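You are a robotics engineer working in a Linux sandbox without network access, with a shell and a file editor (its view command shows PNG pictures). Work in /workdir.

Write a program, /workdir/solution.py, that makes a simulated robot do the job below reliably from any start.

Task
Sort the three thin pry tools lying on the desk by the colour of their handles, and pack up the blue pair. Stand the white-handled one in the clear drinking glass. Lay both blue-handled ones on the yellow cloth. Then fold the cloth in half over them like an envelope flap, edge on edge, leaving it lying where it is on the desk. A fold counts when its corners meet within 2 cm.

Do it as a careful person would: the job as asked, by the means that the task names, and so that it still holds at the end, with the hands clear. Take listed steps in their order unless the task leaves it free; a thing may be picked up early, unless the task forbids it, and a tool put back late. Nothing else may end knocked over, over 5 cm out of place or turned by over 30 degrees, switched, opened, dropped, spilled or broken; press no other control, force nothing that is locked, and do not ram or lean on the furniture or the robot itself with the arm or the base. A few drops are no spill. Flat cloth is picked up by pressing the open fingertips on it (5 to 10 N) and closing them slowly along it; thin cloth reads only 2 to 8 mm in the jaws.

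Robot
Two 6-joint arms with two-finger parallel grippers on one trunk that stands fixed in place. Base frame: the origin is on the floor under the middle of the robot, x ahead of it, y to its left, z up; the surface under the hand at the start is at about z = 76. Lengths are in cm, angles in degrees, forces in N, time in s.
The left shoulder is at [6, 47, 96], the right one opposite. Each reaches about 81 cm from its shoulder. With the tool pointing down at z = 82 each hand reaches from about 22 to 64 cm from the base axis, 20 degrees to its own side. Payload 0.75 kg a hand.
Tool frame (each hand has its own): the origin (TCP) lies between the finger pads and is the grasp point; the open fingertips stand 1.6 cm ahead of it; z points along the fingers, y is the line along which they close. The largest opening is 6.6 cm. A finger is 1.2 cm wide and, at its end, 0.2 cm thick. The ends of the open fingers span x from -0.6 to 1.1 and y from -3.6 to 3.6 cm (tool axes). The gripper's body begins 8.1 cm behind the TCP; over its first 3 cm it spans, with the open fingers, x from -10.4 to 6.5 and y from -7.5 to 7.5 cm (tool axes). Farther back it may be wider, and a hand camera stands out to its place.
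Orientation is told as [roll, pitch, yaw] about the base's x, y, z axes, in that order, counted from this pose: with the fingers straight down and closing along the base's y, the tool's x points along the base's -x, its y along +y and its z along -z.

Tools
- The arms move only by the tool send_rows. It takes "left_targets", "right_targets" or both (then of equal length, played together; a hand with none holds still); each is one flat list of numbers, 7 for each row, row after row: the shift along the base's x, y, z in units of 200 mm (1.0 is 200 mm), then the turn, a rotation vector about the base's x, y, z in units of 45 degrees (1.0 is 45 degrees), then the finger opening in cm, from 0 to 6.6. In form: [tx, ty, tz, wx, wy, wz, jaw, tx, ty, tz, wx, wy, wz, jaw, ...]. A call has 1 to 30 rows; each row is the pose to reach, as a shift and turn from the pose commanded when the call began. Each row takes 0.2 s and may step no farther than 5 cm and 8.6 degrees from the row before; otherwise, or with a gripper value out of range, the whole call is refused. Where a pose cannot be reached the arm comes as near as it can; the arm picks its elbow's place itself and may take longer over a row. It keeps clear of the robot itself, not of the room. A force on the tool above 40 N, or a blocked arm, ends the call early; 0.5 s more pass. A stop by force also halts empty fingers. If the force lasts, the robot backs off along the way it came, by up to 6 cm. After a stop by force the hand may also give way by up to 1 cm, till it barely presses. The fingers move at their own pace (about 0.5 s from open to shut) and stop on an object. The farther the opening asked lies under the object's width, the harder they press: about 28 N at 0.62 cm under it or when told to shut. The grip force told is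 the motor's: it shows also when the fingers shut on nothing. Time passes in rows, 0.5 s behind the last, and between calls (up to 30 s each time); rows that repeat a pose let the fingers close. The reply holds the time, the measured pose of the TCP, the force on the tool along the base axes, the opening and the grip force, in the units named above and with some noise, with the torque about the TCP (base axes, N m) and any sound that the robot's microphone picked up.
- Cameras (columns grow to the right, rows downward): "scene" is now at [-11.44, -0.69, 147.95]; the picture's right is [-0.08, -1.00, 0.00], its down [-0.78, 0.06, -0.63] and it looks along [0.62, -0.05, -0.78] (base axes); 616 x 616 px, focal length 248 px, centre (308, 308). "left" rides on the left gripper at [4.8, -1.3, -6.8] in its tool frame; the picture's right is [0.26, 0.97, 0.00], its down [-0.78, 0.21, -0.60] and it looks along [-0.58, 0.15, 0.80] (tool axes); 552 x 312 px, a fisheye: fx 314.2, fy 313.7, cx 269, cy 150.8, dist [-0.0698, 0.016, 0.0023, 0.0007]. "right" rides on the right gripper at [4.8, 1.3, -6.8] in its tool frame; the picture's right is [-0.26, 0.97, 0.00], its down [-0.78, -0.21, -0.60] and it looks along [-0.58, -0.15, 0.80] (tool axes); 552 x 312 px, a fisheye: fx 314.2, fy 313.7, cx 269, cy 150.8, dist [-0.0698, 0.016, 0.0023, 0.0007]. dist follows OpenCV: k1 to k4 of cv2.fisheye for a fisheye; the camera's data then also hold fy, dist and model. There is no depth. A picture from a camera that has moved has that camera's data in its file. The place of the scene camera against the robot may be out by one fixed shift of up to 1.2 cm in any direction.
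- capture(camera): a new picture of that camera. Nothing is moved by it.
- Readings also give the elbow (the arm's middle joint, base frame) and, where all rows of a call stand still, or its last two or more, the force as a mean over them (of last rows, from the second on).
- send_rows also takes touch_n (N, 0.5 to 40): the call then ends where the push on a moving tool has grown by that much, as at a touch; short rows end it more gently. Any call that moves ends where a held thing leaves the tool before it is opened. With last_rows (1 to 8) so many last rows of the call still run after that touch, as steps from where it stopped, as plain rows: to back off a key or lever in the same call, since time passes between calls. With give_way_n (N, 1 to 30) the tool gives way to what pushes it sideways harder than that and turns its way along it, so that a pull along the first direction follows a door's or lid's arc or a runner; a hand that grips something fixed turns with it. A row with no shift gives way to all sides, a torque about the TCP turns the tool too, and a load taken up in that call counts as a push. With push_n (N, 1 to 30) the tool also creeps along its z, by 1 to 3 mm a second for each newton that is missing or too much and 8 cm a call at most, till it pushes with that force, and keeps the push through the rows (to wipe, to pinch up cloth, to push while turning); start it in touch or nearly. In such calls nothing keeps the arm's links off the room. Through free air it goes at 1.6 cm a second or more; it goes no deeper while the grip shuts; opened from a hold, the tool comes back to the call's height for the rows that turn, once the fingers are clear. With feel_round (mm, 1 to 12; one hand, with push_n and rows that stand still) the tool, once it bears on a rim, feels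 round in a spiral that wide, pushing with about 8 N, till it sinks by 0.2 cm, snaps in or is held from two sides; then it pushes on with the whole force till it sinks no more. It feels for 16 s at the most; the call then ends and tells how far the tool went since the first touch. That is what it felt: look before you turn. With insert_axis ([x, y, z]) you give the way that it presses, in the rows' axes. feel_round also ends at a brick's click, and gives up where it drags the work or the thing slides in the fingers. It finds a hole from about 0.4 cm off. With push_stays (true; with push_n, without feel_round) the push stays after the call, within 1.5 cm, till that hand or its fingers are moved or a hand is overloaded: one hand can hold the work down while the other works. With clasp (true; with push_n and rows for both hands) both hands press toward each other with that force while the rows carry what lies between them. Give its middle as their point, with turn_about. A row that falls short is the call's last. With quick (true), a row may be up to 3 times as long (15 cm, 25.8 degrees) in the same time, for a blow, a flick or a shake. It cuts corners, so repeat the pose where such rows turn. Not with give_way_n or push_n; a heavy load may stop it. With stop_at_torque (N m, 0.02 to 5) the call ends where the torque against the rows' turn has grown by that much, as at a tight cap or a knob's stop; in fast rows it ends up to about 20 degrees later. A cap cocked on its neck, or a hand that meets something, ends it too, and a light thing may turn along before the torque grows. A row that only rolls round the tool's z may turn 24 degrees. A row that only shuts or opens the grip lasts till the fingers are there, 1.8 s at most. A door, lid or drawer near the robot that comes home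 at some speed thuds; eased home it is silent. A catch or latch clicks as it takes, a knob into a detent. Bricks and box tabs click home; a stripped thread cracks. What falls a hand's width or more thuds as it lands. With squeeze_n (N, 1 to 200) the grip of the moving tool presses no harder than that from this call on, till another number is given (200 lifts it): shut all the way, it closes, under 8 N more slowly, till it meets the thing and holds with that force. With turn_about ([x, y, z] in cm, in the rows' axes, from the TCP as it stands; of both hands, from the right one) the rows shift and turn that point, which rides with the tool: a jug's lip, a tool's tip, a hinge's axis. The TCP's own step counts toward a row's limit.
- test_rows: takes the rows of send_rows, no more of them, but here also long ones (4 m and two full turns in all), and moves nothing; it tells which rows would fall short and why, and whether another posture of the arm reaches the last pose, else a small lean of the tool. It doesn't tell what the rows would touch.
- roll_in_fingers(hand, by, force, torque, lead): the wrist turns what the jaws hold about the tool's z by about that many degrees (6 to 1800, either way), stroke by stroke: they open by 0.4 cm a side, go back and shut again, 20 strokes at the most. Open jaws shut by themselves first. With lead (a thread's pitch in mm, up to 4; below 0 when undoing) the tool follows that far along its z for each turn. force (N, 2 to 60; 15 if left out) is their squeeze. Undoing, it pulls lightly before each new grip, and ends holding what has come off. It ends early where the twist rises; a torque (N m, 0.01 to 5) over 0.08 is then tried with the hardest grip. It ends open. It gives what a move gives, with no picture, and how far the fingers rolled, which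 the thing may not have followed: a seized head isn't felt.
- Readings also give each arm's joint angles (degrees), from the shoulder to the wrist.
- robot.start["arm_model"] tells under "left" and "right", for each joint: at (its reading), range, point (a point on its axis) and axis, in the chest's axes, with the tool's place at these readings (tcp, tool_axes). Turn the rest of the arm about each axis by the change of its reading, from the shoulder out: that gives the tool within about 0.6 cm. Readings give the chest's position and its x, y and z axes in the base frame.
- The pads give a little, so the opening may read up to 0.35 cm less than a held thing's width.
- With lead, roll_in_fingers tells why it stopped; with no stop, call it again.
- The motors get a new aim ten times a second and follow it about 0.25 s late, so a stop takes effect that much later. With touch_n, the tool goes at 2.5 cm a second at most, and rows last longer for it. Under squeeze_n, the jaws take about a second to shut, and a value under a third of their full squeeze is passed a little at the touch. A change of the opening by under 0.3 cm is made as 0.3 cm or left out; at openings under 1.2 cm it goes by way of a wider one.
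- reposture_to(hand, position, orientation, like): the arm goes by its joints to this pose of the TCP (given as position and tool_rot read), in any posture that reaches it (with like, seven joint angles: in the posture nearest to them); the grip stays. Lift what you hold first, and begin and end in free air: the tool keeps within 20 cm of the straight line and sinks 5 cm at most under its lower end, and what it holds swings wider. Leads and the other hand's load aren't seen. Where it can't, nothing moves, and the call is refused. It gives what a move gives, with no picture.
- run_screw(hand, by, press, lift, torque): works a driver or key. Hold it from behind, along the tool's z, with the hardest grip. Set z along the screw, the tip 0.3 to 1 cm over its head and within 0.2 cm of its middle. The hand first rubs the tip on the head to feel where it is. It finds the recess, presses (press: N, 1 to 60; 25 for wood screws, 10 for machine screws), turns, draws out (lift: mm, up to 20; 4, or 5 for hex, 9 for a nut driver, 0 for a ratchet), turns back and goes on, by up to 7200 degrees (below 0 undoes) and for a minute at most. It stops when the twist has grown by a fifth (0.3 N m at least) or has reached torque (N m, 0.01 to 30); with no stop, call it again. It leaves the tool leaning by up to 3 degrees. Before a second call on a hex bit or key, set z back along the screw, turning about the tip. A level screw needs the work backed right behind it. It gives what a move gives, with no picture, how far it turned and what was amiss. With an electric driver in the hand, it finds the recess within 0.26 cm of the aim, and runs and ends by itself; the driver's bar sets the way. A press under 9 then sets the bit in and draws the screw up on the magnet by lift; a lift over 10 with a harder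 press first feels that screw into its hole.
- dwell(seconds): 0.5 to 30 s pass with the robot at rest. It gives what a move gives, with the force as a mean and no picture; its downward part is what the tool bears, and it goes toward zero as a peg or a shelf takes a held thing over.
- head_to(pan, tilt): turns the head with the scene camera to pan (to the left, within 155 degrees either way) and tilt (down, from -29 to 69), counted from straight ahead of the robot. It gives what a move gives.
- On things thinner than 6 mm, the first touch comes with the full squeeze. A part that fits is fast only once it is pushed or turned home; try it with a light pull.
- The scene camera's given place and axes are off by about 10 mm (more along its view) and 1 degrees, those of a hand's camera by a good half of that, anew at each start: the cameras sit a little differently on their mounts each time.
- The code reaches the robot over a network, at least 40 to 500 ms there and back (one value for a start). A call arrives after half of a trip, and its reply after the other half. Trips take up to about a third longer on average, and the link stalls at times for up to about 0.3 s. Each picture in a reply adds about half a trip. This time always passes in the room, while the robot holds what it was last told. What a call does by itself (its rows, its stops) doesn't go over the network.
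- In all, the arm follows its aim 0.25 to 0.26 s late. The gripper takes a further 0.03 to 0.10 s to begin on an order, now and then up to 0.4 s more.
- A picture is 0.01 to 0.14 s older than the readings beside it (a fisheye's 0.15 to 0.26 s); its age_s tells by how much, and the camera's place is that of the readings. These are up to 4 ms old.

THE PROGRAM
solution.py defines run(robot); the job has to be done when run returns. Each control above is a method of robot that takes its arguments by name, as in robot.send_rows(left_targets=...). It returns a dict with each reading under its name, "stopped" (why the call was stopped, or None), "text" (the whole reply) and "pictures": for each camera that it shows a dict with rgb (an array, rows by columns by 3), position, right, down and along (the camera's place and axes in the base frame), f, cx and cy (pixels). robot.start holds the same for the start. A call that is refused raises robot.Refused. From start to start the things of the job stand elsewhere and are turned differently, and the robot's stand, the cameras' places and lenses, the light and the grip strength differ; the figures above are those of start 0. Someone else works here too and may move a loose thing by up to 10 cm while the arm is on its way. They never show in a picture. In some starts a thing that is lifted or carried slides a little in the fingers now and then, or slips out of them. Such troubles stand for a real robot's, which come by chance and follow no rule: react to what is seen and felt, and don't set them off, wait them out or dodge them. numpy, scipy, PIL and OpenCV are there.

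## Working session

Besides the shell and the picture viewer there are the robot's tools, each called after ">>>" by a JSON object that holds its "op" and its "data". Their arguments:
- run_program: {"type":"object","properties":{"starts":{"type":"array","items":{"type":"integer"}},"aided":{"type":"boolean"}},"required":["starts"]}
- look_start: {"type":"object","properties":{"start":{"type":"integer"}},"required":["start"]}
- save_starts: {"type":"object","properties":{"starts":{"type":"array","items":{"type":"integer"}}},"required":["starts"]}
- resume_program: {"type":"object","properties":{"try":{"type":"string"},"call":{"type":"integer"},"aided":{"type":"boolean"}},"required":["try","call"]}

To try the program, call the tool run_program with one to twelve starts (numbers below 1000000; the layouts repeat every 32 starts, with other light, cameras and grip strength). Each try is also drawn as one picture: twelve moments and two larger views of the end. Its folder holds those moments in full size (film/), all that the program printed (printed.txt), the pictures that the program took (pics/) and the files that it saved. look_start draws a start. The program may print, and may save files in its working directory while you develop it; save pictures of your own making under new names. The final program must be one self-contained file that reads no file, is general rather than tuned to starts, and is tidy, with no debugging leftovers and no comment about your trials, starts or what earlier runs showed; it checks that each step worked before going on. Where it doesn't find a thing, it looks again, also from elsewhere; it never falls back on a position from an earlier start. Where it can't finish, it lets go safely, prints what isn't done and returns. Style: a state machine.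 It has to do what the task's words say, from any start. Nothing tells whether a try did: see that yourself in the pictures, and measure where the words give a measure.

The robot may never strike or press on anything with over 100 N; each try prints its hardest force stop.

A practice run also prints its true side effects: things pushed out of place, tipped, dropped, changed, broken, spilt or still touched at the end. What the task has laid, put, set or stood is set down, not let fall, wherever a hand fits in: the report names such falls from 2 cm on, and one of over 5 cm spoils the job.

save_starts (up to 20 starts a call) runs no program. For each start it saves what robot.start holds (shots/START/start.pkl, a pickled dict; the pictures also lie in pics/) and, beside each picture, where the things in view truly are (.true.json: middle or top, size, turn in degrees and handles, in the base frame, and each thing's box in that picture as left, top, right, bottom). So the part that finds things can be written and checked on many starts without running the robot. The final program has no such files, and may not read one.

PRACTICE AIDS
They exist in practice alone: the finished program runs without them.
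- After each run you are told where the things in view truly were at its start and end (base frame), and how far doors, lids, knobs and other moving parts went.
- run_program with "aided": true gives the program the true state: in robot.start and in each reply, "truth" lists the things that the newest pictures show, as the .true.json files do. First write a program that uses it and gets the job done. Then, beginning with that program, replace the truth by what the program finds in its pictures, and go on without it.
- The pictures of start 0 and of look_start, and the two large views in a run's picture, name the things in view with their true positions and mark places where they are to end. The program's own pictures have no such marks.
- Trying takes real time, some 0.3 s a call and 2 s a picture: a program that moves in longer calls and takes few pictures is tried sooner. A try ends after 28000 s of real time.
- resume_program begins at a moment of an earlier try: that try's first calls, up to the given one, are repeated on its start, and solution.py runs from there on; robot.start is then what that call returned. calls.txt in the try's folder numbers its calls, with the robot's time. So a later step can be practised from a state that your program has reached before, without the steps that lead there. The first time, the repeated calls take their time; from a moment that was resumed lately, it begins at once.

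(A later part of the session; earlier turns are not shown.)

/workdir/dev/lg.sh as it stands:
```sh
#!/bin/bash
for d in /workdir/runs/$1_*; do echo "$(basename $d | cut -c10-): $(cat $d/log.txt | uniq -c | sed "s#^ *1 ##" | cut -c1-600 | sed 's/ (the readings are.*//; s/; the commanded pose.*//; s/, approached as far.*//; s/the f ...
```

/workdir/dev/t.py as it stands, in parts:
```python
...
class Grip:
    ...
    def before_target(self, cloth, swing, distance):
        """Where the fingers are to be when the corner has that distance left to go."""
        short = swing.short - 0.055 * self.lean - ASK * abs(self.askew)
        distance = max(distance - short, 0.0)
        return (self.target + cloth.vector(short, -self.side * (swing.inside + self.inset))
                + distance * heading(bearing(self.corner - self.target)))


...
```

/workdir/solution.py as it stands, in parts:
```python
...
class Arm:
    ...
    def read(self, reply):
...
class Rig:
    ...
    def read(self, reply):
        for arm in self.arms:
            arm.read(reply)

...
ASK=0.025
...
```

```bash
cd /workdir; bash dev/lg.sh 052 | sed 's/al [0-9.]* [0-9.]*//'
```

```text
508: 0 STOP=check_white  pick_white: the white tool is not where it was 2 pick_white: the white tool is not where it was foot 77.0 [0.2 0. 0.6] [3.2 -1.8 12.8] Not done: stand the white tool in the glass; lay both blue tools on the cloth; fold the cloth fmax 12.8 
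530: 0 STOP=check_white  foot 77.4 [-0. -0.1 0.] [-17.3 4.2 5.5] Not done: stand the white tool in the glass; lay both blue tools on the cloth; fold the cloth fmax 6.2 
757: 0 ASK=0.025  foot 77.2 [0. -0.1 0.] [-13.4 16.5 4.2] g0.33/24/0.0 g0.51/0/0.0 arch [0.4 1.3] held [2.2 -0.8 2.8] [1.5 1.7 2.] tip [0.7 0.3] [0.4 -0.6] LAID [0.1 0.3 1.3] [-0.8 0.8 0.8] 1.3 1.4 drag [-1.5 -0.9] [2.3 -0.5] Done. fmax 7.6 
509: 1 STOP=check_white  foot 77.1 [0.1 0. 0.3] [-12.5 13.7 12.9] Not done: stand the white tool in the glass; lay both blue tools on the cloth; fold the cloth fmax 12.9 
523: 1 STOP=check_white  foot 78.8 [-0.1 0.1 -0.] [-16.6 5.5 5.6] Not done: stand the white tool in the glass; lay both blue tools on the cloth; fold the cloth fmax 6.5 
789: 1 ASK=0.04  foot 77.1 [-0.1 0.1 0.1] [-11. 13.4 6.5] g0.22/24/0.0 g0.5/0/0.0 arch [0.4 1.2] held [0.8 -0.3 2.8] [2.1 1.2 2.1] tip [0.9 0.8] [0.6 -0.7] LAID [-0. 0.5 0.7] [-0.1 0.8 1.] 0.9 1.3 drag [-0.2 -0.4] [1.5 -0.2] Done. fmax 7.7 
637: 2 STOP=check_white  foot 77.1 [0.1 0.2 0.6] [-6.3 7.9 9.9] Not done: stand the white tool in the glass; lay both blue tools on the cloth; fold the cloth fmax 9.9 
725: 2 ASK=0.025  foot 77.2 [-0.1 0.1 -0.] [-9.3 11.9 4.3] g0.53/24/0.0 g0.55/0/0.0 arch [0.5 1.1] held [0.7 -1. 2.5] [2.2 0.8 2.2] tip [0.6 0.2] [0.6 -0.9] LAID [-0.1 -0.3 1.5] [0.2 0.5 0.9] 1.5 1.0 drag [0.3 -0.1] [1.1 0.] Done. fmax 7.2 
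597: 3 ASK=0.04  foot 77.6 [0. -0.1 0.1] [-13.9 18. 4.5] g0.54/24/0.0 g0.57/0/0.0 arch [0.4 0.9] held [0.3 -1. 2.6] [2. 1.1 2.2] tip [0.5 0.2] [0.5 -0.7] LAID [0.1 0.5 1.5] [-0.6 1.4 0.9] 1.6 1.8 drag [0.1 -0.2] [1.1 -0.1] Done. fmax 7.7 
605: 3 STOP=check_white  foot 77.1 [0.2 0.1 0.7] [-13.9 16.2 12.7] Not done: stand the white tool in the glass; lay both blue tools on the cloth; fold the cloth fmax 12.7 
629: 4 ASK=0.025  foot 77.3 [0. -0. 0.] [-13.6 17.5 4.2] g0.64/24/0.0 g0.55/0/0.0 arch [0.6 0.9] held [1. -0.8 2.1] [2. 1.4 2.] tip [0.9 0.7] [0.6 -0.8] LAID [0.2 -0.6 0.8] [0.4 0.4 0.9] 1.0 1.1 drag [0.4 0.1] [0.9 0.1] Done. fmax 7.6 
661: 5 ASK=0.04  foot 77.1 [0.2 -0.1 0.4] [-2.8 4.3 7.9] pick_blue: the blue tool is not where it was lean6 g0.53/24/0.0 g0.28/0/0.0 arch [0.4 1.1] held [0.9 -0.8 2.9] [1.9 1.7 2.2] tip [0.9 0.7] [0.5 -0.6] LAID [-0.1 0.6 0.7] [-0.8 1. 0.9] 0.9 1.6 drag [0. -0.4] [1.3 -0.3] Done. fmax 7.9 
```

```bash
cd /workdir; python3 - <<'P'
p='/workdir/dev/t.py'; s=open(p).read()
s=s.replace("- ASK * abs(self.askew)","- 0.025 * abs(self.askew)")
open(p,'w').write(s)
P
bash dev/final.sh; cp solution.py dev/solution_053.py; diff dev/solution_048.py solution.py; python3 -c "print([(s,s%32) for s in range(810,826)])"
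```

```text
unused ['_', '__init__']
undefined ['trouble']
1291 lines
219,220c219,223
<     def steer(self, goals, step=0.6, within=0.2):
<         """Brings each arm's fingertips to its point in short moves that make up for the lag as it changes."""
---
>     def steer(self, goals, step=0.6, within=0.2, give=4.5):
>         """Brings each arm's fingertips to its point in short moves that make up for the lag as it changes.
> 
>         An arm that is held back by more than the give stays where it is.
>         """
227c230
<                 if length(error) > within and length(arm.lag - lags[arm]) < 4.5:
---
>                 if length(error) > within and length(arm.lag - lags[arm]) < give:
671c674
< BOTH_CORNERS = Swing(peak=13.0, lift=1.5, short=1.6, inside=1.55, turn=33.0)
---
> BOTH_CORNERS = Swing(peak=13.0, lift=1.5, short=2.05, inside=1.55, turn=33.0)
720c723
<         short = swing.short - 0.036 * self.lean
---
>         short = swing.short - 0.055 * self.lean - 0.025 * abs(self.askew)
817c820,821
<             rig.steer({arm: standing[XYZ]}, 0.8)
---
>             rig.steer({arm: standing[XYZ] + [0.0, 0.0, 1.6]}, 0.8, 0.3)
>             rig.steer({arm: standing[XYZ]}, 0.35, give=0.7)
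824c828,829
<         rig.shift(arm, [0.0, 0.0, 3.0] - 4.0 * axes_of(arm.aim)[:, 2], 1.5)
---
>         back = arm.aim[XYZ] - 4.0 * axes_of(arm.aim)[:, 2]
>         rig.move(arm, arm.drawn_in(changed(arm.aim, xy=back[XY], z=back[Z] + 3.0)), step=1.5)
928c933,934
<             end[LEAN] += 1.2 * grip.side * grip.askew * heading(end[YAW])    # sets a skewed corner straight
---
>             tilt = 1.2 * grip.side * grip.askew + 0.8 * grip.lean     # sets a corner that was taken askew straight
>             end[LEAN] += min(tilt, 32.0) * heading(end[YAW])
[(810, 10), (811, 11), (812, 12), (813, 13), (814, 14), (815, 15), (816, 16), (817, 17), (818, 18), (819, 19), (820, 20), (821, 21), (822, 22), (823, 23), (824, 24), (825, 25)]
```

>>> {"op": "run_program", "data": {"starts": [810,811,812,813,814,815,816,817,818,819,820,821]}}

```text
start 810: the program ran to its end; ended at 399 s after 279 calls; force stops 0; side effects: none; picture: runs/053_start810/film.png
truly, at the start (base frame, cm): pry tool middle [30.3, 24.0, 76.4], turned -90.0 degrees; beaker top [45.4, 18.0, 77.2], turned -37.0 degrees; pry tool middle [30.3, 19.0, 76.4], turned -90.0 degrees; microfibre cloth middle [40.3, -7.3, 76.3], its own corners [[23.8, 9.7, 76.3], [23.5, -22.7, 76.4], [55.8, -23.5, 76.5], [56.0, 8.7, 76.7]], 100% lying open; pry tool middle [30.3, 14.0, 76.4], turned -90.0 degrees; right desk area top [40.2, -7.2, 76.0], turned -90.0 degrees; rinsing glass middle [45.4, 18.0, 80.6], turned -37.0 degrees; joystick middle [66.9, 14.8, 89.3], turned to -0.0 degrees (shut 0.0, open -12.0); coin button middle [67.9, 27.0, 87.5], slid to -0.0 (shut 0.0, open 0.3); task lamp switch middle [54.6, -26.2, 78.8], slid to 0.0 (shut 0.0, open 0.7); screen link lead middle [78.6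, 31.4, 98.8]; select button middle [67.5, 2.4, 81.1], slid to -0.0 (shut 0.0, open 0.3); circuit board middle [65.9, 39.8, 76.9], turned -38.0 degrees; arcade control panel middle [72.1, 8.9, 85.3], turned to -0.0 degrees (shut 0.0, open 75.0); nippers handle middle [60.3, 46.7, 76.7], turned to -0.0 degrees (shut 0.0, open 14.0); blue nippers middle [63.2, 45.8, 76.7], turned -129.0 degrees
truly, at the end (base frame, cm): pry tool middle [45.9, 19.0, 82.6], turned 79.0 degrees; beaker top [45.4, 18.0, 77.2], turned -37.0 degrees; microfibre cloth middle [32.3, -6.7, 76.7], its own corners [[24.6, 10.0, 76.3], [24.2, -22.4, 76.5], [24.3, -22.1, 77.5], [24.9, 9.7, 77.1]], 51% lying open; right desk area top [40.2, -7.2, 76.0], turned -90.0 degrees; rinsing glass middle [45.4, 18.0, 80.6], turned -37.0 degrees; task lamp switch middle [54.6, -26.2, 78.8], slid to 0.0 (shut 0.0, open 0.7); joystick middle [66.9, 14.8, 89.3], turned to -0.0 degrees (shut 0.0, open -12.0); blue nippers middle [63.2, 45.8, 76.7], turned -129.0 degrees; circuit board middle [65.9, 39.8, 76.9], turned -38.0 degrees
truly, parts that move: joystick turns from 0 (shut) to -12 (open) degrees: -0 at the start, -0 to -0 on the way, -0 at the end; coin button slides from 0 (shut) to 3 (open) mm: -0 at the start, -0 to -0 on the way, -0 at the end; task lamp switch slides from 0 (shut) to 7 (open) mm: 0 at the start, 0 to 0 on the way, 0 at the end; select button slides from 0 (shut) to 3 (open) mm: -0 at the start, -0 to -0 on the way, -0 at the end; arcade control panel turns from 0 (shut) to 75 (open) degrees: -0 at the start, -0 to -0 on the way, -0 at the end; nippers handle turns from 0 (shut) to 14 (open) degrees: -0 at the start, -0 to -0 on the way, -0 at the end; wall lamp button slides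 from 0 (shut) to 3 (open) mm: -0 at the start, -0 to -0 on the way, -0 at the end; b button slides from 0 (shut) to 3 (open) mm: -0 at the start, -0 to -0 on the way, -0 at the end
Done.

start 811: the program ran to its end; ended at 465 s after 352 calls; force stops 0; side effects: none; picture: runs/053_start811/film.png
truly, at the start (base frame, cm): pry tool middle [59.6, -32.7, 76.4], turned -135.0 degrees; beaker top [64.8, -51.4, 77.2], turned 140.0 degrees; pry tool middle [56.0, -36.2, 76.4], turned -135.0 degrees; microfibre cloth middle [44.5, -61.9, 76.3], its own corners [[44.8, -38.3, 76.3], [21.8, -61.0, 76.4], [44.1, -84.4, 76.5], [67.0, -61.7, 76.7]], 100% lying open; pry tool middle [52.5, -39.8, 76.4], turned -135.0 degrees; right desk area top [44.5, -61.8, 76.0], turned -135.0 degrees
truly, at the end (base frame, cm): pry tool middle [66.0, -51.1, 82.6], turned 173.0 degrees; beaker top [64.8, -51.4, 77.2], turned 140.0 degrees; pry tool middle [40.3, -59.7, 76.8], turned 119.0 degrees; microfibre cloth middle [38.4, -55.8, 76.7], its own corners [[46.3, -39.2, 76.3], [21.8, -60.1, 76.3], [21.1, -60.0, 77.2], [45.3, -39.1, 77.0]], 54% lying open; pry tool middle [37.8, -56.7, 76.8], turned -60.0 degrees; right desk area top [44.5, -61.8, 76.0], turned -135.0 degrees
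truly, parts that move: start button slides from 0 (shut) to 3 (open) mm: -0 at the start, -0 to -0 on the way, -0 at the end; select button slides from 0 (shut) to 3 (open) mm: -0 at the start, -0 to -0 on the way, -0 at the end; b button slides from 0 (shut) to 3 (open) mm: -0 at the start, -0 to -0 on the way, -0 at the end; joystick turns from 0 (shut) to -12 (open) degrees: -0 at the start, -0 to -0 on the way, -0 at the end; arcade control panel turns from 0 (shut) to 75 (open) degrees: -0 at the start, -0 to -0 on the way, -0 at the end; y button slides from 0 (shut) to 3 (open) mm: -0 at the start, -0 to -0 on the way, -0 at the end; a button slides from 0 (shut) to 3 (open) mm: -0 at the start, -0 to -0 on the way, -0 at the end; r button slides from 0 (shut) to 3 (open) mm: -0 at the start, -0 to -0 on the way, -0 at the end
Done.

start 812: the program ran to its end; ended at 405 s after 303 calls; force stops 0; side effects: none; picture: runs/053_start812/film.png
truly, at the start (base frame, cm): pry tool middle [30.3, 24.0, 76.4], turned -90.0 degrees; beaker top [42.8, 23.3, 77.2], turned -176.0 degrees; pry tool middle [30.3, 19.0, 76.4], turned -90.0 degrees; microfibre cloth middle [40.3, -7.3, 76.3], its own corners [[23.8, 9.7, 76.3], [23.5, -22.7, 76.4], [55.8, -23.5, 76.5], [56.0, 8.7, 76.7]], 100% lying open; pry tool middle [30.3, 14.0, 76.4], turned -90.0 degrees; right desk area top [40.2, -7.2, 76.0], turned -90.0 degrees; rinsing glass middle [42.8, 23.3, 80.6], turned -176.0 degrees; coin button middle [67.9, 27.0, 87.5], slid to -0.0 (shut 0.0, open 0.3); joystick middle [66.9, 14.8, 89.3], turned to -0.0 degrees (shut 0.0, open -12.0); nippers handle middle [60.3, 46.7, 76.7], turned to -0.0 degrees (shut 0.0, open 14.0); circuit board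 middle [65.9, 39.8, 76.9], turned -38.0 degrees; blue nippers middle [63.2, 45.8, 76.7], turned -129.0 degrees; screen link lead middle [78.6, 31.4, 98.8]; video plug middle [69.1, 42.5, 76.8], turned -38.0 degrees; board power plug middle [70.2, 40.9, 76.7], turned -38.0 degrees; barrel plug middle [71.9, 36.7, 76.7], turned -139.0 degrees
truly, at the end (base frame, cm): pry tool middle [43.3, 24.3, 82.6], turned -164.0 degrees; beaker top [42.8, 23.3, 77.2], turned -176.0 degrees; microfibre cloth middle [32.3, -6.9, 76.7], its own corners [[24.6, 9.8, 76.3], [24.1, -22.5, 76.5], [24.3, -22.5, 77.3], [24.8, 9.4, 77.1]], 51% lying open; right desk area top [40.2, -7.2, 76.0], turned -90.0 degrees; rinsing glass middle [42.8, 23.3, 80.6], turned -176.0 degrees; task lamp switch middle [54.6, -26.2, 78.8], slid to 0.0 (shut 0.0, open 0.7); joystick middle [66.9, 14.8, 89.3], turned to -0.0 degrees (shut 0.0, open -12.0); monitor power button middle [73.3, -39.6, 100.6], slid to -0.0 (shut 0.0, open 0.2); blue nippers middle [63.2, 45.8, 76.7], turned -129.0 degrees; wall lamp button middle [63.0, -61.2, 98.2], slid to -0.0 (shut 0.0, open 0.3); circuit board middle [65.9, 39.8, 76.9], turned -38.0 degrees
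truly, parts that move: coin button slides from 0 (shut) to 3 (open) mm: -0 at the start, -0 to -0 on the way, -0 at the end; joystick turns from 0 (shut) to -12 (open) degrees: -0 at the start, -0 to -0 on the way, -0 at the end; nippers handle turns from 0 (shut) to 14 (open) degrees: -0 at the start, -0 to -0 on the way, -0 at the end; task lamp switch slides from 0 (shut) to 7 (open) mm: 0 at the start, 0 to 0 on the way, 0 at the end; monitor power button slides from 0 (shut) to 2 (open) mm: -0 at the start, -0 to -0 on the way, -0 at the end; select button slides from 0 (shut) to 3 (open) mm: -0 at the start, -0 to -0 on the way, -0 at the end; start button slides from 0 (shut) to 3 (open) mm: -0 at the start, -0 to -0 on the way, -0 at the end; b button slides from 0 (shut) to 3 (open) mm: -0 at the start, -0 to -0 on the way, -0 at the end
Done.

start 813: the program ran to its end; ended at 399 s after 280 calls; force stops 0; side effects: none; picture: runs/053_start813/film.png
truly, at the start (base frame, cm): pry tool middle [30.3, 24.0, 76.4], turned -90.0 degrees; beaker top [43.3, 19.8, 77.2], turned 85.0 degrees; pry tool middle [30.3, 19.0, 76.4], turned -90.0 degrees; microfibre cloth middle [40.3, -7.3, 76.3], its own corners [[23.8, 9.7, 76.3], [23.5, -22.7, 76.4], [55.8, -23.5, 76.5], [56.0, 8.7, 76.7]], 100% lying open; pry tool middle [30.3, 14.0, 76.4], turned -90.0 degrees; right desk area top [40.2, -7.2, 76.0], turned -90.0 degrees; rinsing glass middle [43.3, 19.8, 80.6], turned 85.0 degrees; joystick middle [66.9, 14.8, 89.3], turned to -0.0 degrees (shut 0.0, open -12.0); coin button middle [67.9, 27.0, 87.5], slid to -0.0 (shut 0.0, open 0.3); start button middle [64.6, 7.4, 81.1], slid to -0.0 (shut 0.0, open 0.3); arcade control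 panel middle [72.1, 8.9, 85.3], turned to -0.0 degrees (shut 0.0, open 75.0); select button middle [67.5, 2.4, 81.1], slid to -0.0 (shut 0.0, open 0.3); task lamp switch middle [54.6, -26.2, 78.8], slid to 0.0 (shut 0.0, open 0.7); screen link lead middle [78.6, 31.4, 98.8]; b button middle [72.7, 3.9, 85.8], slid to -0.0 (shut 0.0, open 0.3); circuit board middle [65.9, 39.8, 76.9], turned -38.0 degrees
truly, at the end (base frame, cm): pry tool middle [43.4, 20.9, 82.6], turned 148.0 degrees; beaker top [43.3, 19.8, 77.2], turned 85.0 degrees; microfibre cloth middle [31.9, -5.8, 76.7], its own corners [[24.6, 11.0, 76.3], [23.2, -21.0, 76.5], [23.4, -21.0, 77.4], [25.2, 10.9, 77.1]], 51% lying open; right desk area top [40.2, -7.2, 76.0], turned -90.0 degrees; rinsing glass middle [43.3, 19.8, 80.6], turned 85.0 degrees; task lamp switch middle [54.6, -26.2, 78.8], slid to 0.0 (shut 0.0, open 0.7); joystick middle [66.9, 14.8, 89.3], turned to -0.0 degrees (shut 0.0, open -12.0); nippers handle middle [60.3, 46.7, 76.7], turned to -0.0 degrees (shut 0.0, open 14.0); blue nippers middle [63.2, 45.8, 76.7], turned -129.0 degrees; circuit board middle [65.9, 39.8, 76.9], turned -38.0 degrees; wall lamp button middle [63.0, -61.2, 98.2], slid to -0.0 (shut 0.0, open 0.3)
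truly, parts that move: joystick turns from 0 (shut) to -12 (open) degrees: -0 at the start, -0 to -0 on the way, -0 at the end; coin button slides from 0 (shut) to 3 (open) mm: -0 at the start, -0 to -0 on the way, -0 at the end; start button slides from 0 (shut) to 3 (open) mm: -0 at the start, -0 to -0 on the way, -0 at the end; arcade control panel turns from 0 (shut) to 75 (open) degrees: -0 at the start, -0 to -0 on the way, -0 at the end; select button slides from 0 (shut) to 3 (open) mm: -0 at the start, -0 to -0 on the way, -0 at the end; task lamp switch slides from 0 (shut) to 7 (open) mm: 0 at the start, 0 to 0 on the way, 0 at the end; b button slides from 0 (shut) to 3 (open) mm: -0 at the start, -0 to -0 on the way, -0 at the end; nippers handle turns from 0 (shut) to 14 (open) degrees: -0 at the start, -0 to -0 on the way, -0 at the end
Done.

start 814: the program ran to its end; ended at 344 s after 310 calls; force stops 0; side effects: none; picture: runs/053_start814/film.png
truly, at the start (base frame, cm): pry tool middle [30.3, 24.0, 76.4], turned -90.0 degrees; beaker top [48.7, 27.8, 77.2], turned 165.0 degrees; pry tool middle [30.3, 19.0, 76.4], turned -90.0 degrees; microfibre cloth middle [40.3, -7.3, 76.3], its own corners [[23.8, 9.7, 76.3], [23.5, -22.7, 76.4], [55.8, -23.5, 76.5], [56.0, 8.7, 76.7]], 100% lying open; pry tool middle [30.3, 14.0, 76.4], turned -90.0 degrees; right desk area top [40.2, -7.2, 76.0], turned -90.0 degrees; rinsing glass middle [48.7, 27.8, 80.6], turned 165.0 degrees; coin button middle [67.9, 27.0, 87.5], slid to -0.0 (shut 0.0, open 0.3); task lamp switch middle [54.6, -26.2, 78.8], slid to 0.0 (shut 0.0, open 0.7); start button middle [64.6, 7.4, 81.1], slid to -0.0 (shut 0.0, open 0.3); select button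 middle [67.5, 2.4, 81.1], slid to -0.0 (shut 0.0, open 0.3); nippers handle middle [60.3, 46.7, 76.7], turned to -0.0 degrees (shut 0.0, open 14.0); joystick middle [66.9, 14.8, 89.3], turned to -0.0 degrees (shut 0.0, open -12.0); blue nippers middle [63.2, 45.8, 76.7], turned -129.0 degrees; circuit board middle [65.9, 39.8, 76.9], turned -38.0 degrees; screen link lead middle [78.6, 31.4, 98.8]
truly, at the end (base frame, cm): pry tool middle [49.3, 28.8, 82.6], turned 174.0 degrees; beaker top [48.7, 27.8, 77.2], turned 165.0 degrees; microfibre cloth middle [32.0, -6.8, 76.7], its own corners [[24.6, 9.8, 76.3], [23.9, -22.5, 76.4], [24.0, -22.4, 77.1], [24.3, 9.6, 77.0]], 53% lying open; right desk area top [40.2, -7.2, 76.0], turned -90.0 degrees; rinsing glass middle [48.7, 27.8, 80.6], turned 165.0 degrees; task lamp switch middle [54.6, -26.2, 78.8], slid to 0.0 (shut 0.0, open 0.7); joystick middle [66.9, 14.8, 89.3], turned to -0.0 degrees (shut 0.0, open -12.0); nippers handle middle [60.3, 46.7, 76.7], turned to -0.0 degrees (shut 0.0, open 14.0); wall lamp button middle [63.0, -61.2, 98.2], slid to -0.0 (shut 0.0, open 0.3); blue nippers middle [63.2, 45.8, 76.7], turned -129.0 degrees; circuit board middle [65.9, 39.8, 76.9], turned -38.0 degrees
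truly, parts that move: coin button slides from 0 (shut) to 3 (open) mm: -0 at the start, -0 to -0 on the way, -0 at the end; task lamp switch slides from 0 (shut) to 7 (open) mm: 0 at the start, 0 to 0 on the way, 0 at the end; start button slides from 0 (shut) to 3 (open) mm: -0 at the start, -0 to -0 on the way, -0 at the end; select button slides from 0 (shut) to 3 (open) mm: -0 at the start, -0 to -0 on the way, -0 at the end; nippers handle turns from 0 (shut) to 14 (open) degrees: -0 at the start, -0 to -0 on the way, -0 at the end; joystick turns from 0 (shut) to -12 (open) degrees: -0 at the start, -0 to -0 on the way, -0 at the end; wall lamp button slides from 0 (shut) to 3 (open) mm: -0 at the start, -0 to -0 on the way, -0 at the end; b button slides from 0 (shut) to 3 (open) mm: -0 at the start, -0 to -0 on the way, -0 at the end
pick_blue: the blue tool is not where it was
Done.

start 815: the program ran to its end; ended at 438 s after 367 calls; force stops 0; side effects: none; picture: runs/053_start815/film.png
truly, at the start (base frame, cm): pry tool middle [30.3, 24.0, 76.4], turned -90.0 degrees; beaker top [43.5, 15.4, 77.2], turned 157.0 degrees; pry tool middle [30.3, 19.0, 76.4], turned -90.0 degrees; microfibre cloth middle [40.3, -7.3, 76.3], its own corners [[23.8, 9.7, 76.3], [23.5, -22.7, 76.4], [55.8, -23.5, 76.5], [56.0, 8.7, 76.7]], 100% lying open; pry tool middle [30.3, 14.0, 76.4], turned -90.0 degrees; right desk area top [40.2, -7.2, 76.0], turned -90.0 degrees; rinsing glass middle [43.5, 15.4, 80.6], turned 157.0 degrees; joystick middle [66.9, 14.8, 89.3], turned to -0.0 degrees (shut 0.0, open -12.0); coin button middle [67.9, 27.0, 87.5], slid to -0.0 (shut 0.0, open 0.3); start button middle [64.6, 7.4, 81.1], slid to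 -0.0 (shut 0.0, open 0.3); select button middle [67.5, 2.4, 81.1], slid to -0.0 (shut 0.0, open 0.3); nippers handle middle [60.3, 46.7, 76.7], turned to -0.0 degrees (shut 0.0, open 14.0); circuit board middle [65.9, 39.8, 76.9], turned -38.0 degrees; blue nippers middle [63.2, 45.8, 76.7], turned -129.0 degrees; b button middle [72.7, 3.9, 85.8], slid to -0.0 (shut 0.0, open 0.3); arcade control panel middle [72.1, 8.9, 85.3], turned to -0.0 degrees (shut 0.0, open 75.0)
truly, at the end (base frame, cm): pry tool middle [45.2, 18.0, 83.9], turned 172.0 degrees; beaker top [43.5, 15.4, 77.2], turned 157.0 degrees; microfibre cloth middle [32.3, -7.1, 76.7], its own corners [[24.5, 9.7, 76.3], [24.1, -22.6, 76.5], [24.9, -23.2, 77.3], [24.5, 8.9, 77.2]], 52% lying open; right desk area top [40.2, -7.2, 76.0], turned -90.0 degrees; rinsing glass middle [43.5, 15.4, 80.6], turned 157.0 degrees; task lamp switch middle [54.6, -26.2, 78.8], slid to 0.0 (shut 0.0, open 0.7); joystick middle [66.9, 14.8, 89.3], turned to -0.0 degrees (shut 0.0, open -12.0); blue nippers middle [63.2, 45.8, 76.7], turned -129.0 degrees; circuit board middle [65.9, 39.8, 76.9], turned -38.0 degrees
truly, parts that move: joystick turns from 0 (shut) to -12 (open) degrees: -0 at the start, -0 to -0 on the way, -0 at the end; coin button slides from 0 (shut) to 3 (open) mm: -0 at the start, -0 to -0 on the way, -0 at the end; start button slides from 0 (shut) to 3 (open) mm: -0 at the start, -0 to -0 on the way, -0 at the end; select button slides from 0 (shut) to 3 (open) mm: -0 at the start, -0 to -0 on the way, -0 at the end; nippers handle turns from 0 (shut) to 14 (open) degrees: -0 at the start, -0 to -0 on the way, -0 at the end; b button slides from 0 (shut) to 3 (open) mm: -0 at the start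, -0 to -0 on the way, -0 at the end; arcade control panel turns from 0 (shut) to 75 (open) degrees: -0 at the start, -0 to -0 on the way, -0 at the end; monitor power button slides from 0 (shut) to 2 (open) mm: -0 at the start, -0 to -0 on the way, -0 at the end
pick_white: the white tool is not where it was
Done.

start 816: the program ran to its end; ended at 402 s after 318 calls; force stops 0; side effects: none; picture: runs/053_start816/film.png
truly, at the start (base frame, cm): pry tool middle [30.3, 24.0, 76.4], turned -90.0 degrees; beaker top [45.5, 28.1, 77.2], turned 105.0 degrees; pry tool middle [30.3, 19.0, 76.4], turned -90.0 degrees; microfibre cloth middle [40.3, -7.3, 76.3], its own corners [[23.8, 9.7, 76.3], [23.5, -22.7, 76.4], [55.8, -23.5, 76.5], [56.0, 8.7, 76.7]], 100% lying open; pry tool middle [30.3, 14.0, 76.4], turned -90.0 degrees; right desk area top [40.2, -7.2, 76.0], turned -90.0 degrees; rinsing glass middle [45.5, 28.1, 80.6], turned 105.0 degrees; coin button middle [67.9, 27.0, 87.5], slid to -0.0 (shut 0.0, open 0.3); joystick middle [66.9, 14.8, 89.3], turned to -0.0 degrees (shut 0.0, open -12.0); start button middle [64.6, 7.4, 81.1], slid to -0.0 (shut 0.0, open 0.3); circuit board middle [65.9, 39.8, 76.9], turned -38.0 degrees; nippers handle middle [60.3, 46.7, 76.7], turned to -0.0 degrees (shut 0.0, open 14.0); blue nippers middle [63.2, 45.8, 76.7], turned -129.0 degrees; screen link lead middle [78.6, 31.4, 98.8]; select button middle [67.5, 2.4, 81.1], slid to -0.0 (shut 0.0, open 0.3); arcade control panel middle [72.1, 8.9, 85.3], turned to -0.0 degrees (shut 0.0, open 75.0)
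truly, at the end (base frame, cm): pry tool middle [45.4, 29.2, 82.6], turned 163.0 degrees; beaker top [45.5, 28.1, 77.2], turned 105.0 degrees; microfibre cloth middle [32.1, -7.0, 76.7], its own corners [[24.5, 9.7, 76.3], [24.2, -22.6, 76.4], [24.4, -22.8, 77.1], [24.2, 9.3, 77.0]], 52% lying open; right desk area top [40.2, -7.2, 76.0], turned -90.0 degrees; rinsing glass middle [45.5, 28.1, 80.6], turned 105.0 degrees; task lamp switch middle [54.6, -26.2, 78.8], slid to 0.0 (shut 0.0, open 0.7); joystick middle [66.9, 14.8, 89.3], turned to -0.0 degrees (shut 0.0, open -12.0); nippers handle middle [60.3, 46.7, 76.7], turned to -0.0 degrees (shut 0.0, open 14.0); blue nippers middle [63.2, 45.8, 76.7], turned -129.0 degrees; circuit board middle [65.9, 39.8, 76.9], turned -38.0 degrees
truly, parts that move: coin button slides from 0 (shut) to 3 (open) mm: -0 at the start, -0 to -0 on the way, -0 at the end; joystick turns from 0 (shut) to -12 (open) degrees: -0 at the start, -0 to -0 on the way, -0 at the end; start button slides from 0 (shut) to 3 (open) mm: -0 at the start, -0 to -0 on the way, -0 at the end; nippers handle turns from 0 (shut) to 14 (open) degrees: -0 at the start, -0 to -0 on the way, -0 at the end; select button slides from 0 (shut) to 3 (open) mm: -0 at the start, -0 to -0 on the way, -0 at the end; arcade control panel turns from 0 (shut) to 75 (open) degrees: -0 at the start, -0 to -0 on the way, -0 at the end; b button slides from 0 (shut) to 3 (open) mm: -0 at the start, -0 to -0 on the way, -0 at the end; a button slides from 0 (shut) to 3 (open) mm: -0 at the start, -0 to -0 on the way, -0 at the end
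Done.

start 817: the program ran to its end; ended at 413 s after 316 calls; force stops 0; side effects: none; picture: runs/053_start817/film.png
truly, at the start (base frame, cm): pry tool middle [30.3, 24.0, 76.4], turned -90.0 degrees; beaker top [46.7, 28.1, 77.2], turned 169.0 degrees; pry tool middle [30.3, 19.0, 76.4], turned -90.0 degrees; microfibre cloth middle [40.3, -7.3, 76.3], its own corners [[23.8, 9.7, 76.3], [23.5, -22.7, 76.4], [55.8, -23.5, 76.5], [56.0, 8.7, 76.7]], 100% lying open; pry tool middle [30.3, 14.0, 76.4], turned -90.0 degrees; right desk area top [40.2, -7.2, 76.0], turned -90.0 degrees; rinsing glass middle [46.7, 28.1, 80.6], turned 169.0 degrees; coin button middle [67.9, 27.0, 87.5], slid to -0.0 (shut 0.0, open 0.3); nippers handle middle [60.3, 46.7, 76.7], turned to -0.0 degrees (shut 0.0, open 14.0); blue nippers middle [63.2, 45.8, 76.7], turned -129.0 degrees; circuit board middle [65.9, 39.8, 76.9], turned -38.0 degrees; joystick middle [66.9, 14.8, 89.3], turned to -0.0 degrees (shut 0.0, open -12.0); screen link lead middle [78.6, 31.4, 98.8]; video plug middle [69.1, 42.5, 76.8], turned -38.0 degrees; board power plug middle [70.2, 40.9, 76.7], turned -38.0 degrees; barrel plug middle [71.9, 36.7, 76.7], turned -139.0 degrees
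truly, at the end (base frame, cm): pry tool middle [46.6, 29.3, 82.6], turned 159.0 degrees; microfibre cloth middle [32.4, -6.2, 76.7], its own corners [[24.4, 10.1, 76.3], [24.5, -22.2, 76.5], [25.0, -21.6, 77.3], [24.7, 10.4, 77.0]], 51% lying open; right desk area top [40.2, -7.2, 76.0], turned -90.0 degrees; rinsing glass middle [46.7, 28.1, 80.6], turned 169.0 degrees; task lamp switch middle [54.6, -26.2, 78.8], slid to 0.0 (shut 0.0, open 0.7); joystick middle [66.9, 14.8, 89.3], turned to -0.0 degrees (shut 0.0, open -12.0); monitor power button middle [73.3, -39.6, 100.6], slid to -0.0 (shut 0.0, open 0.2); blue nippers middle [63.2, 45.8, 76.7], turned -129.0 degrees; circuit board middle [65.9, 39.8, 76.9], turned -38.0 degrees
truly, parts that move: coin button slides from 0 (shut) to 3 (open) mm: -0 at the start, -0 to -0 on the way, -0 at the end; nippers handle turns from 0 (shut) to 14 (open) degrees: -0 at the start, -0 to -0 on the way, -0 at the end; joystick turns from 0 (shut) to -12 (open) degrees: -0 at the start, -0 to -0 on the way, -0 at the end; wall lamp button slides from 0 (shut) to 3 (open) mm: -0 at the start, -0 to -0 on the way, -0 at the end; start button slides from 0 (shut) to 3 (open) mm: -0 at the start, -0 to -0 on the way, -0 at the end; select button slides from 0 (shut) to 3 (open) mm: -0 at the start, -0 to -0 on the way, -0 at the end; b button slides from 0 (shut) to 3 (open) mm: -0 at the start, -0 to -0 on the way, -0 at the end; a button slides from 0 (shut) to 3 (open) mm: -0 at the start, -0 to -0 on the way, -0 at the end
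Done.

start 818: the program ran to its end; ended at 375 s after 329 calls; force stops 0; side effects: none; picture: runs/053_start818/film.png
truly, at the start (base frame, cm): pry tool middle [59.6, -32.7, 76.4], turned -135.0 degrees; beaker top [64.9, -49.8, 77.2], turned 30.0 degrees; pry tool middle [56.0, -36.2, 76.4], turned -135.0 degrees; microfibre cloth middle [44.5, -61.9, 76.3], its own corners [[44.8, -38.3, 76.3], [21.8, -61.0, 76.4], [44.1, -84.4, 76.5], [67.0, -61.7, 76.7]], 100% lying open; pry tool middle [52.5, -39.8, 76.4], turned -135.0 degrees; right desk area top [44.5, -61.8, 76.0], turned -135.0 degrees; rinsing glass middle [64.9, -49.8, 80.6], turned 30.0 degrees
truly, at the end (base frame, cm): pry tool middle [65.6, -48.8, 82.6], turned 154.0 degrees; beaker top [64.9, -49.8, 77.2], turned 30.0 degrees; microfibre cloth middle [39.1, -56.0, 76.8], its own corners [[45.0, -39.1, 76.3], [21.9, -61.4, 76.4], [31.1, -66.6, 77.3], [45.9, -38.8, 77.1]], 49% lying open; right desk area top [44.5, -61.8, 76.0], turned -135.0 degrees; rinsing glass middle [64.9, -49.8, 80.6], turned 30.0 degrees
truly, parts that move: task lamp switch slides from 0 (shut) to 7 (open) mm: 0 at the start, 0 to 0 on the way, 0 at the end; start button slides from 0 (shut) to 3 (open) mm: -0 at the start, -0 to -0 on the way, -0 at the end; joystick turns from 0 (shut) to -12 (open) degrees: -0 at the start, -0 to -0 on the way, -0 at the end; arcade control panel turns from 0 (shut) to 75 (open) degrees: -0 at the start, -0 to -0 on the way, -0 at the end; select button slides from 0 (shut) to 3 (open) mm: -0 at the start, -0 to -0 on the way, -0 at the end; b button slides from 0 (shut) to 3 (open) mm: -0 at the start, -0 to -0 on the way, -0 at the end;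 a button slides from 0 (shut) to 3 (open) mm: -0 at the start, -0 to -0 on the way, -0 at the end; r button slides from 0 (shut) to 3 (open) mm: -0 at the start, -0 to -0 on the way, -0 at the end
pick_blue: the blue tool is not where it was
Not done: fold the cloth

start 819: the program ran to its end; ended at 343 s after 296 calls; force stops 0; side effects: none; picture: runs/053_start819/film.png
truly, at the start (base frame, cm): pry tool middle [30.3, 24.0, 76.4], turned -90.0 degrees; beaker top [46.0, 24.5, 77.2], turned -146.0 degrees; pry tool middle [30.3, 19.0, 76.4], turned -90.0 degrees; microfibre cloth middle [40.3, -7.3, 76.3], its own corners [[23.8, 9.7, 76.3], [23.5, -22.7, 76.4], [55.8, -23.5, 76.5], [56.0, 8.8, 76.7]], 100% lying open; pry tool middle [30.3, 14.0, 76.4], turned -90.0 degrees; right desk area top [40.2, -7.2, 76.0], turned -90.0 degrees; rinsing glass middle [46.0, 24.5, 80.6], turned -146.0 degrees; start button middle [64.6, 7.4, 81.1], slid to -0.0 (shut 0.0, open 0.3); select button middle [67.5, 2.5, 81.1], slid to -0.0 (shut 0.0, open 0.3); joystick middle [66.9, 14.8, 89.3], turned to -0.0 degrees (shut 0.0, open -12.0); b button middle [72.7, 3.9, 85.8], slid to -0.0 (shut 0.0, open 0.3); arcade control panel middle [72.1, 8.9, 85.3], turned to -0.0 degrees (shut 0.0, open 75.0); a button middle [74.9, 0.8, 86.0], slid to -0.0 (shut 0.0, open 0.3); r button middle [76.2, -2.8, 85.6], slid to -0.0 (shut 0.0, open 0.3); y button middle [75.7, 5.8, 87.4], slid to -0.0 (shut 0.0, open 0.3); coin button middle [67.9, 27.0, 87.5], slid to -0.0 (shut 0.0, open 0.3)
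truly, at the end (base frame, cm): pry tool middle [47.0, 25.5, 82.7], turned -61.0 degrees; beaker top [46.0, 24.5, 77.2], turned -146.0 degrees; microfibre cloth middle [32.6, -6.8, 76.7], its own corners [[24.4, 9.7, 76.3], [24.7, -22.6, 76.5], [24.8, -22.2, 77.3], [25.1, 9.6, 77.2]], 51% lying open; right desk area top [40.2, -7.2, 76.0], turned -90.0 degrees; rinsing glass middle [46.0, 24.5, 80.6], turned -146.0 degrees; joystick middle [66.9, 14.8, 89.3], turned to -0.0 degrees (shut 0.0, open -12.0); monitor power button middle [73.3, -39.6, 100.6], slid to -0.0 (shut 0.0, open 0.2); blue nippers middle [63.2, 45.8, 76.7], turned -129.0 degrees; circuit board middle [65.9, 39.8, 76.9], turned -38.0 degrees
truly, parts that move: start button slides from 0 (shut) to 3 (open) mm: -0 at the start, -0 to -0 on the way, -0 at the end; select button slides from 0 (shut) to 3 (open) mm: -0 at the start, -0 to -0 on the way, -0 at the end; joystick turns from 0 (shut) to -12 (open) degrees: -0 at the start, -0 to -0 on the way, -0 at the end; b button slides from 0 (shut) to 3 (open) mm: -0 at the start, -0 to -0 on the way, -0 at the end; arcade control panel turns from 0 (shut) to 75 (open) degrees: -0 at the start, -0 to -0 on the way, -0 at the end; a button slides from 0 (shut) to 3 (open) mm: -0 at the start, -0 to -0 on the way, -0 at the end; r button slides from 0 (shut) to 3 (open) mm: -0 at the start, -0 to -0 on the way, -0 at the end; y button slides from 0 (shut) to 3 (open) mm: -0 at the start, -0 to -0 on the way, -0 at the end
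Done.

start 820: the program ran to its end; ended at 465 s after 378 calls; force stops 0; side effects: none; picture: runs/053_start820/film.png
truly, at the start (base frame, cm): pry tool middle [30.3, 24.0, 76.4], turned -90.0 degrees; beaker top [46.4, 17.3, 77.2], turned 1.0 degrees; pry tool middle [30.3, 19.0, 76.4], turned -90.0 degrees; microfibre cloth middle [40.3, -7.3, 76.3], its own corners [[23.8, 9.7, 76.3], [23.5, -22.7, 76.4], [55.8, -23.5, 76.5], [56.0, 8.8, 76.7]], 100% lying open; pry tool middle [30.3, 14.0, 76.4], turned -90.0 degrees; right desk area top [40.2, -7.2, 76.0], turned -90.0 degrees; rinsing glass middle [46.4, 17.3, 80.6], turned 1.0 degrees; coin button middle [67.9, 27.0, 87.5], slid to -0.0 (shut 0.0, open 0.3); task lamp switch middle [54.6, -26.2, 78.8], slid to 0.0 (shut 0.0, open 0.7); nippers handle middle [60.3, 46.7, 76.7], turned to -0.0 degrees (shut 0.0, open 14.0); joystick middle [66.9, 14.8, 89.3], turned to -0.0 degrees (shut 0.0, open -12.0); blue nippers middle [63.2, 45.8, 76.7], turned -129.0 degrees; circuit board middle [65.9, 39.8, 76.9], turned -38.0 degrees; screen link lead middle [78.6, 31.4, 98.8]; video plug middle [69.1, 42.5, 76.8], turned -38.0 degrees; select button middle [67.5, 2.5, 81.1], slid to -0.0 (shut 0.0, open 0.3)
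truly, at the end (base frame, cm): pry tool middle [47.1, 18.2, 82.6], turned 151.0 degrees; beaker top [46.4, 17.3, 77.2], turned 0.0 degrees; pry tool middle [33.3, -4.8, 76.8], turned -176.0 degrees; microfibre cloth middle [29.8, -8.3, 77.2], its own corners [[23.5, 8.5, 76.3], [27.3, -23.7, 76.3], [31.8, -24.5, 76.9], [26.6, 7.2, 76.9]], 38% lying open; pry tool middle [30.6, -6.7, 76.8], turned -174.0 degrees; right desk area top [40.2, -7.2, 76.0], turned -90.0 degrees; rinsing glass middle [46.4, 17.3, 80.6], turned 0.0 degrees; task lamp switch middle [54.6, -26.2, 78.8], slid to 0.0 (shut 0.0, open 0.7); monitor power button middle [73.3, -39.6, 100.6], slid to -0.0 (shut 0.0, open 0.2); joystick middle [66.9, 14.8, 89.3], turned to -0.0 degrees (shut 0.0, open -12.0); wall lamp button middle [63.0, -61.1, 98.2], slid to -0.0 (shut 0.0, open 0.3); nippers handle middle [60.3, 46.7, 76.7], turned to -0.0 degrees (shut 0.0, open 14.0); blue nippers middle [63.2, 45.8, 76.7], turned -129.0 degrees; circuit board middle [65.9, 39.8, 76.9], turned -38.0 degrees
truly, parts that move: coin button slides from 0 (shut) to 3 (open) mm: -0 at the start, -0 to -0 on the way, -0 at the end; task lamp switch slides from 0 (shut) to 7 (open) mm: 0 at the start, 0 to 0 on the way, 0 at the end; nippers handle turns from 0 (shut) to 14 (open) degrees: -0 at the start, -0 to -0 on the way, -0 at the end; joystick turns from 0 (shut) to -12 (open) degrees: -0 at the start, -0 to -0 on the way, -0 at the end; select button slides from 0 (shut) to 3 (open) mm: -0 at the start, -0 to -0 on the way, -0 at the end; b button slides from 0 (shut) to 3 (open) mm: -0 at the start, -0 to -0 on the way, -0 at the end; r button slides from 0 (shut) to 3 (open) mm: -0 at the start, -0 to -0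 on the way, -0 at the end; a button slides from 0 (shut) to 3 (open) mm: -0 at the start, -0 to -0 on the way, -0 at the end
carry_flap: stopped in row 17 (right hand): the held thing left the tool; the commanded pose is now the measured one
Not done: fold the cloth

start 821: the program ran to its end; ended at 391 s after 337 calls; force stops 0; side effects: none; picture: runs/053_start821/film.png
truly, at the start (base frame, cm): pry tool middle [30.3, 24.0, 76.4], turned -90.0 degrees; pry tool middle [30.3, 19.0, 76.4], turned -90.0 degrees; microfibre cloth middle [40.3, -7.3, 76.3], its own corners [[23.8, 9.7, 76.3], [23.5, -22.7, 76.4], [55.8, -23.5, 76.5], [56.0, 8.8, 76.7]], 100% lying open; pry tool middle [30.3, 14.0, 76.4], turned -90.0 degrees; right desk area top [40.2, -7.2, 76.0], turned -90.0 degrees; coin button middle [67.9, 27.0, 87.5], slid to -0.0 (shut 0.0, open 0.3); rinsing glass middle [49.1, 15.3, 80.6], turned -165.0 degrees; joystick middle [66.9, 14.8, 89.3], turned to -0.0 degrees (shut 0.0, open -12.0); nippers handle middle [60.3, 46.7, 76.7], turned to -0.0 degrees (shut 0.0, open 14.0); blue nippers middle [63.2, 45.8, 76.7], turned -129.0 degrees; screen link lead middle [78.6, 31.4, 98.8]; circuit board middle [65.9, 39.8, 76.9], turned -38.0 degrees; video plug middle [69.1, 42.5, 76.8], turned -38.0 degrees; board power plug middle [70.2, 41.0, 76.7], turned -38.0 degrees; barrel plug middle [71.9, 36.7, 76.7], turned -139.0 degrees; task lamp switch middle [54.6, -26.2, 78.8], slid to 0.0 (shut 0.0, open 0.7)
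truly, at the end (base frame, cm): pry tool middle [49.6, 16.5, 82.7], turned 149.0 degrees; beaker top [49.1, 15.3, 77.2], turned -165.0 degrees; microfibre cloth middle [32.2, -6.6, 76.7], its own corners [[24.1, 9.6, 76.3], [24.7, -22.7, 76.5], [24.8, -22.0, 77.6], [24.2, 9.9, 77.0]], 51% lying open; right desk area top [40.2, -7.2, 76.0], turned -90.0 degrees; rinsing glass middle [49.1, 15.3, 80.6], turned -165.0 degrees; task lamp switch middle [54.6, -26.2, 78.8], slid to 0.0 (shut 0.0, open 0.7); joystick middle [66.9, 14.8, 89.3], turned to -0.0 degrees (shut 0.0, open -12.0); monitor power button middle [73.3, -39.6, 100.6], slid to -0.0 (shut 0.0, open 0.2); nippers handle middle [60.3, 46.7, 76.7], turned to -0.0 degrees (shut 0.0, open 14.0); wall lamp button middle [63.0, -61.1, 98.2], slid to -0.0 (shut 0.0, open 0.3); blue nippers middle [63.2, 45.8, 76.7], turned -129.0 degrees; circuit board middle [65.9, 39.8, 76.9], turned -38.0 degrees
truly, parts that move: coin button slides from 0 (shut) to 3 (open) mm: -0 at the start, -0 to -0 on the way, -0 at the end; joystick turns from 0 (shut) to -12 (open) degrees: -0 at the start, -0 to -0 on the way, -0 at the end; nippers handle turns from 0 (shut) to 14 (open) degrees: -0 at the start, -0 to -0 on the way, -0 at the end; task lamp switch slides from 0 (shut) to 7 (open) mm: 0 at the start, 0 to 0 on the way, 0 at the end; select button slides from 0 (shut) to 3 (open) mm: -0 at the start, -0 to -0 on the way, -0 at the end; b button slides from 0 (shut) to 3 (open) mm: -0 at the start, -0 to -0 on the way, -0 at the end; a button slides from 0 (shut) to 3 (open) mm: -0 at the start, -0 to -0 on the way, -0 at the end; r button slides from 0 (shut) to 3 (open) mm: -0 at the start, -0 to -0 on the way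, -0 at the end
pick_white: the white tool is not where it was
Done.
```

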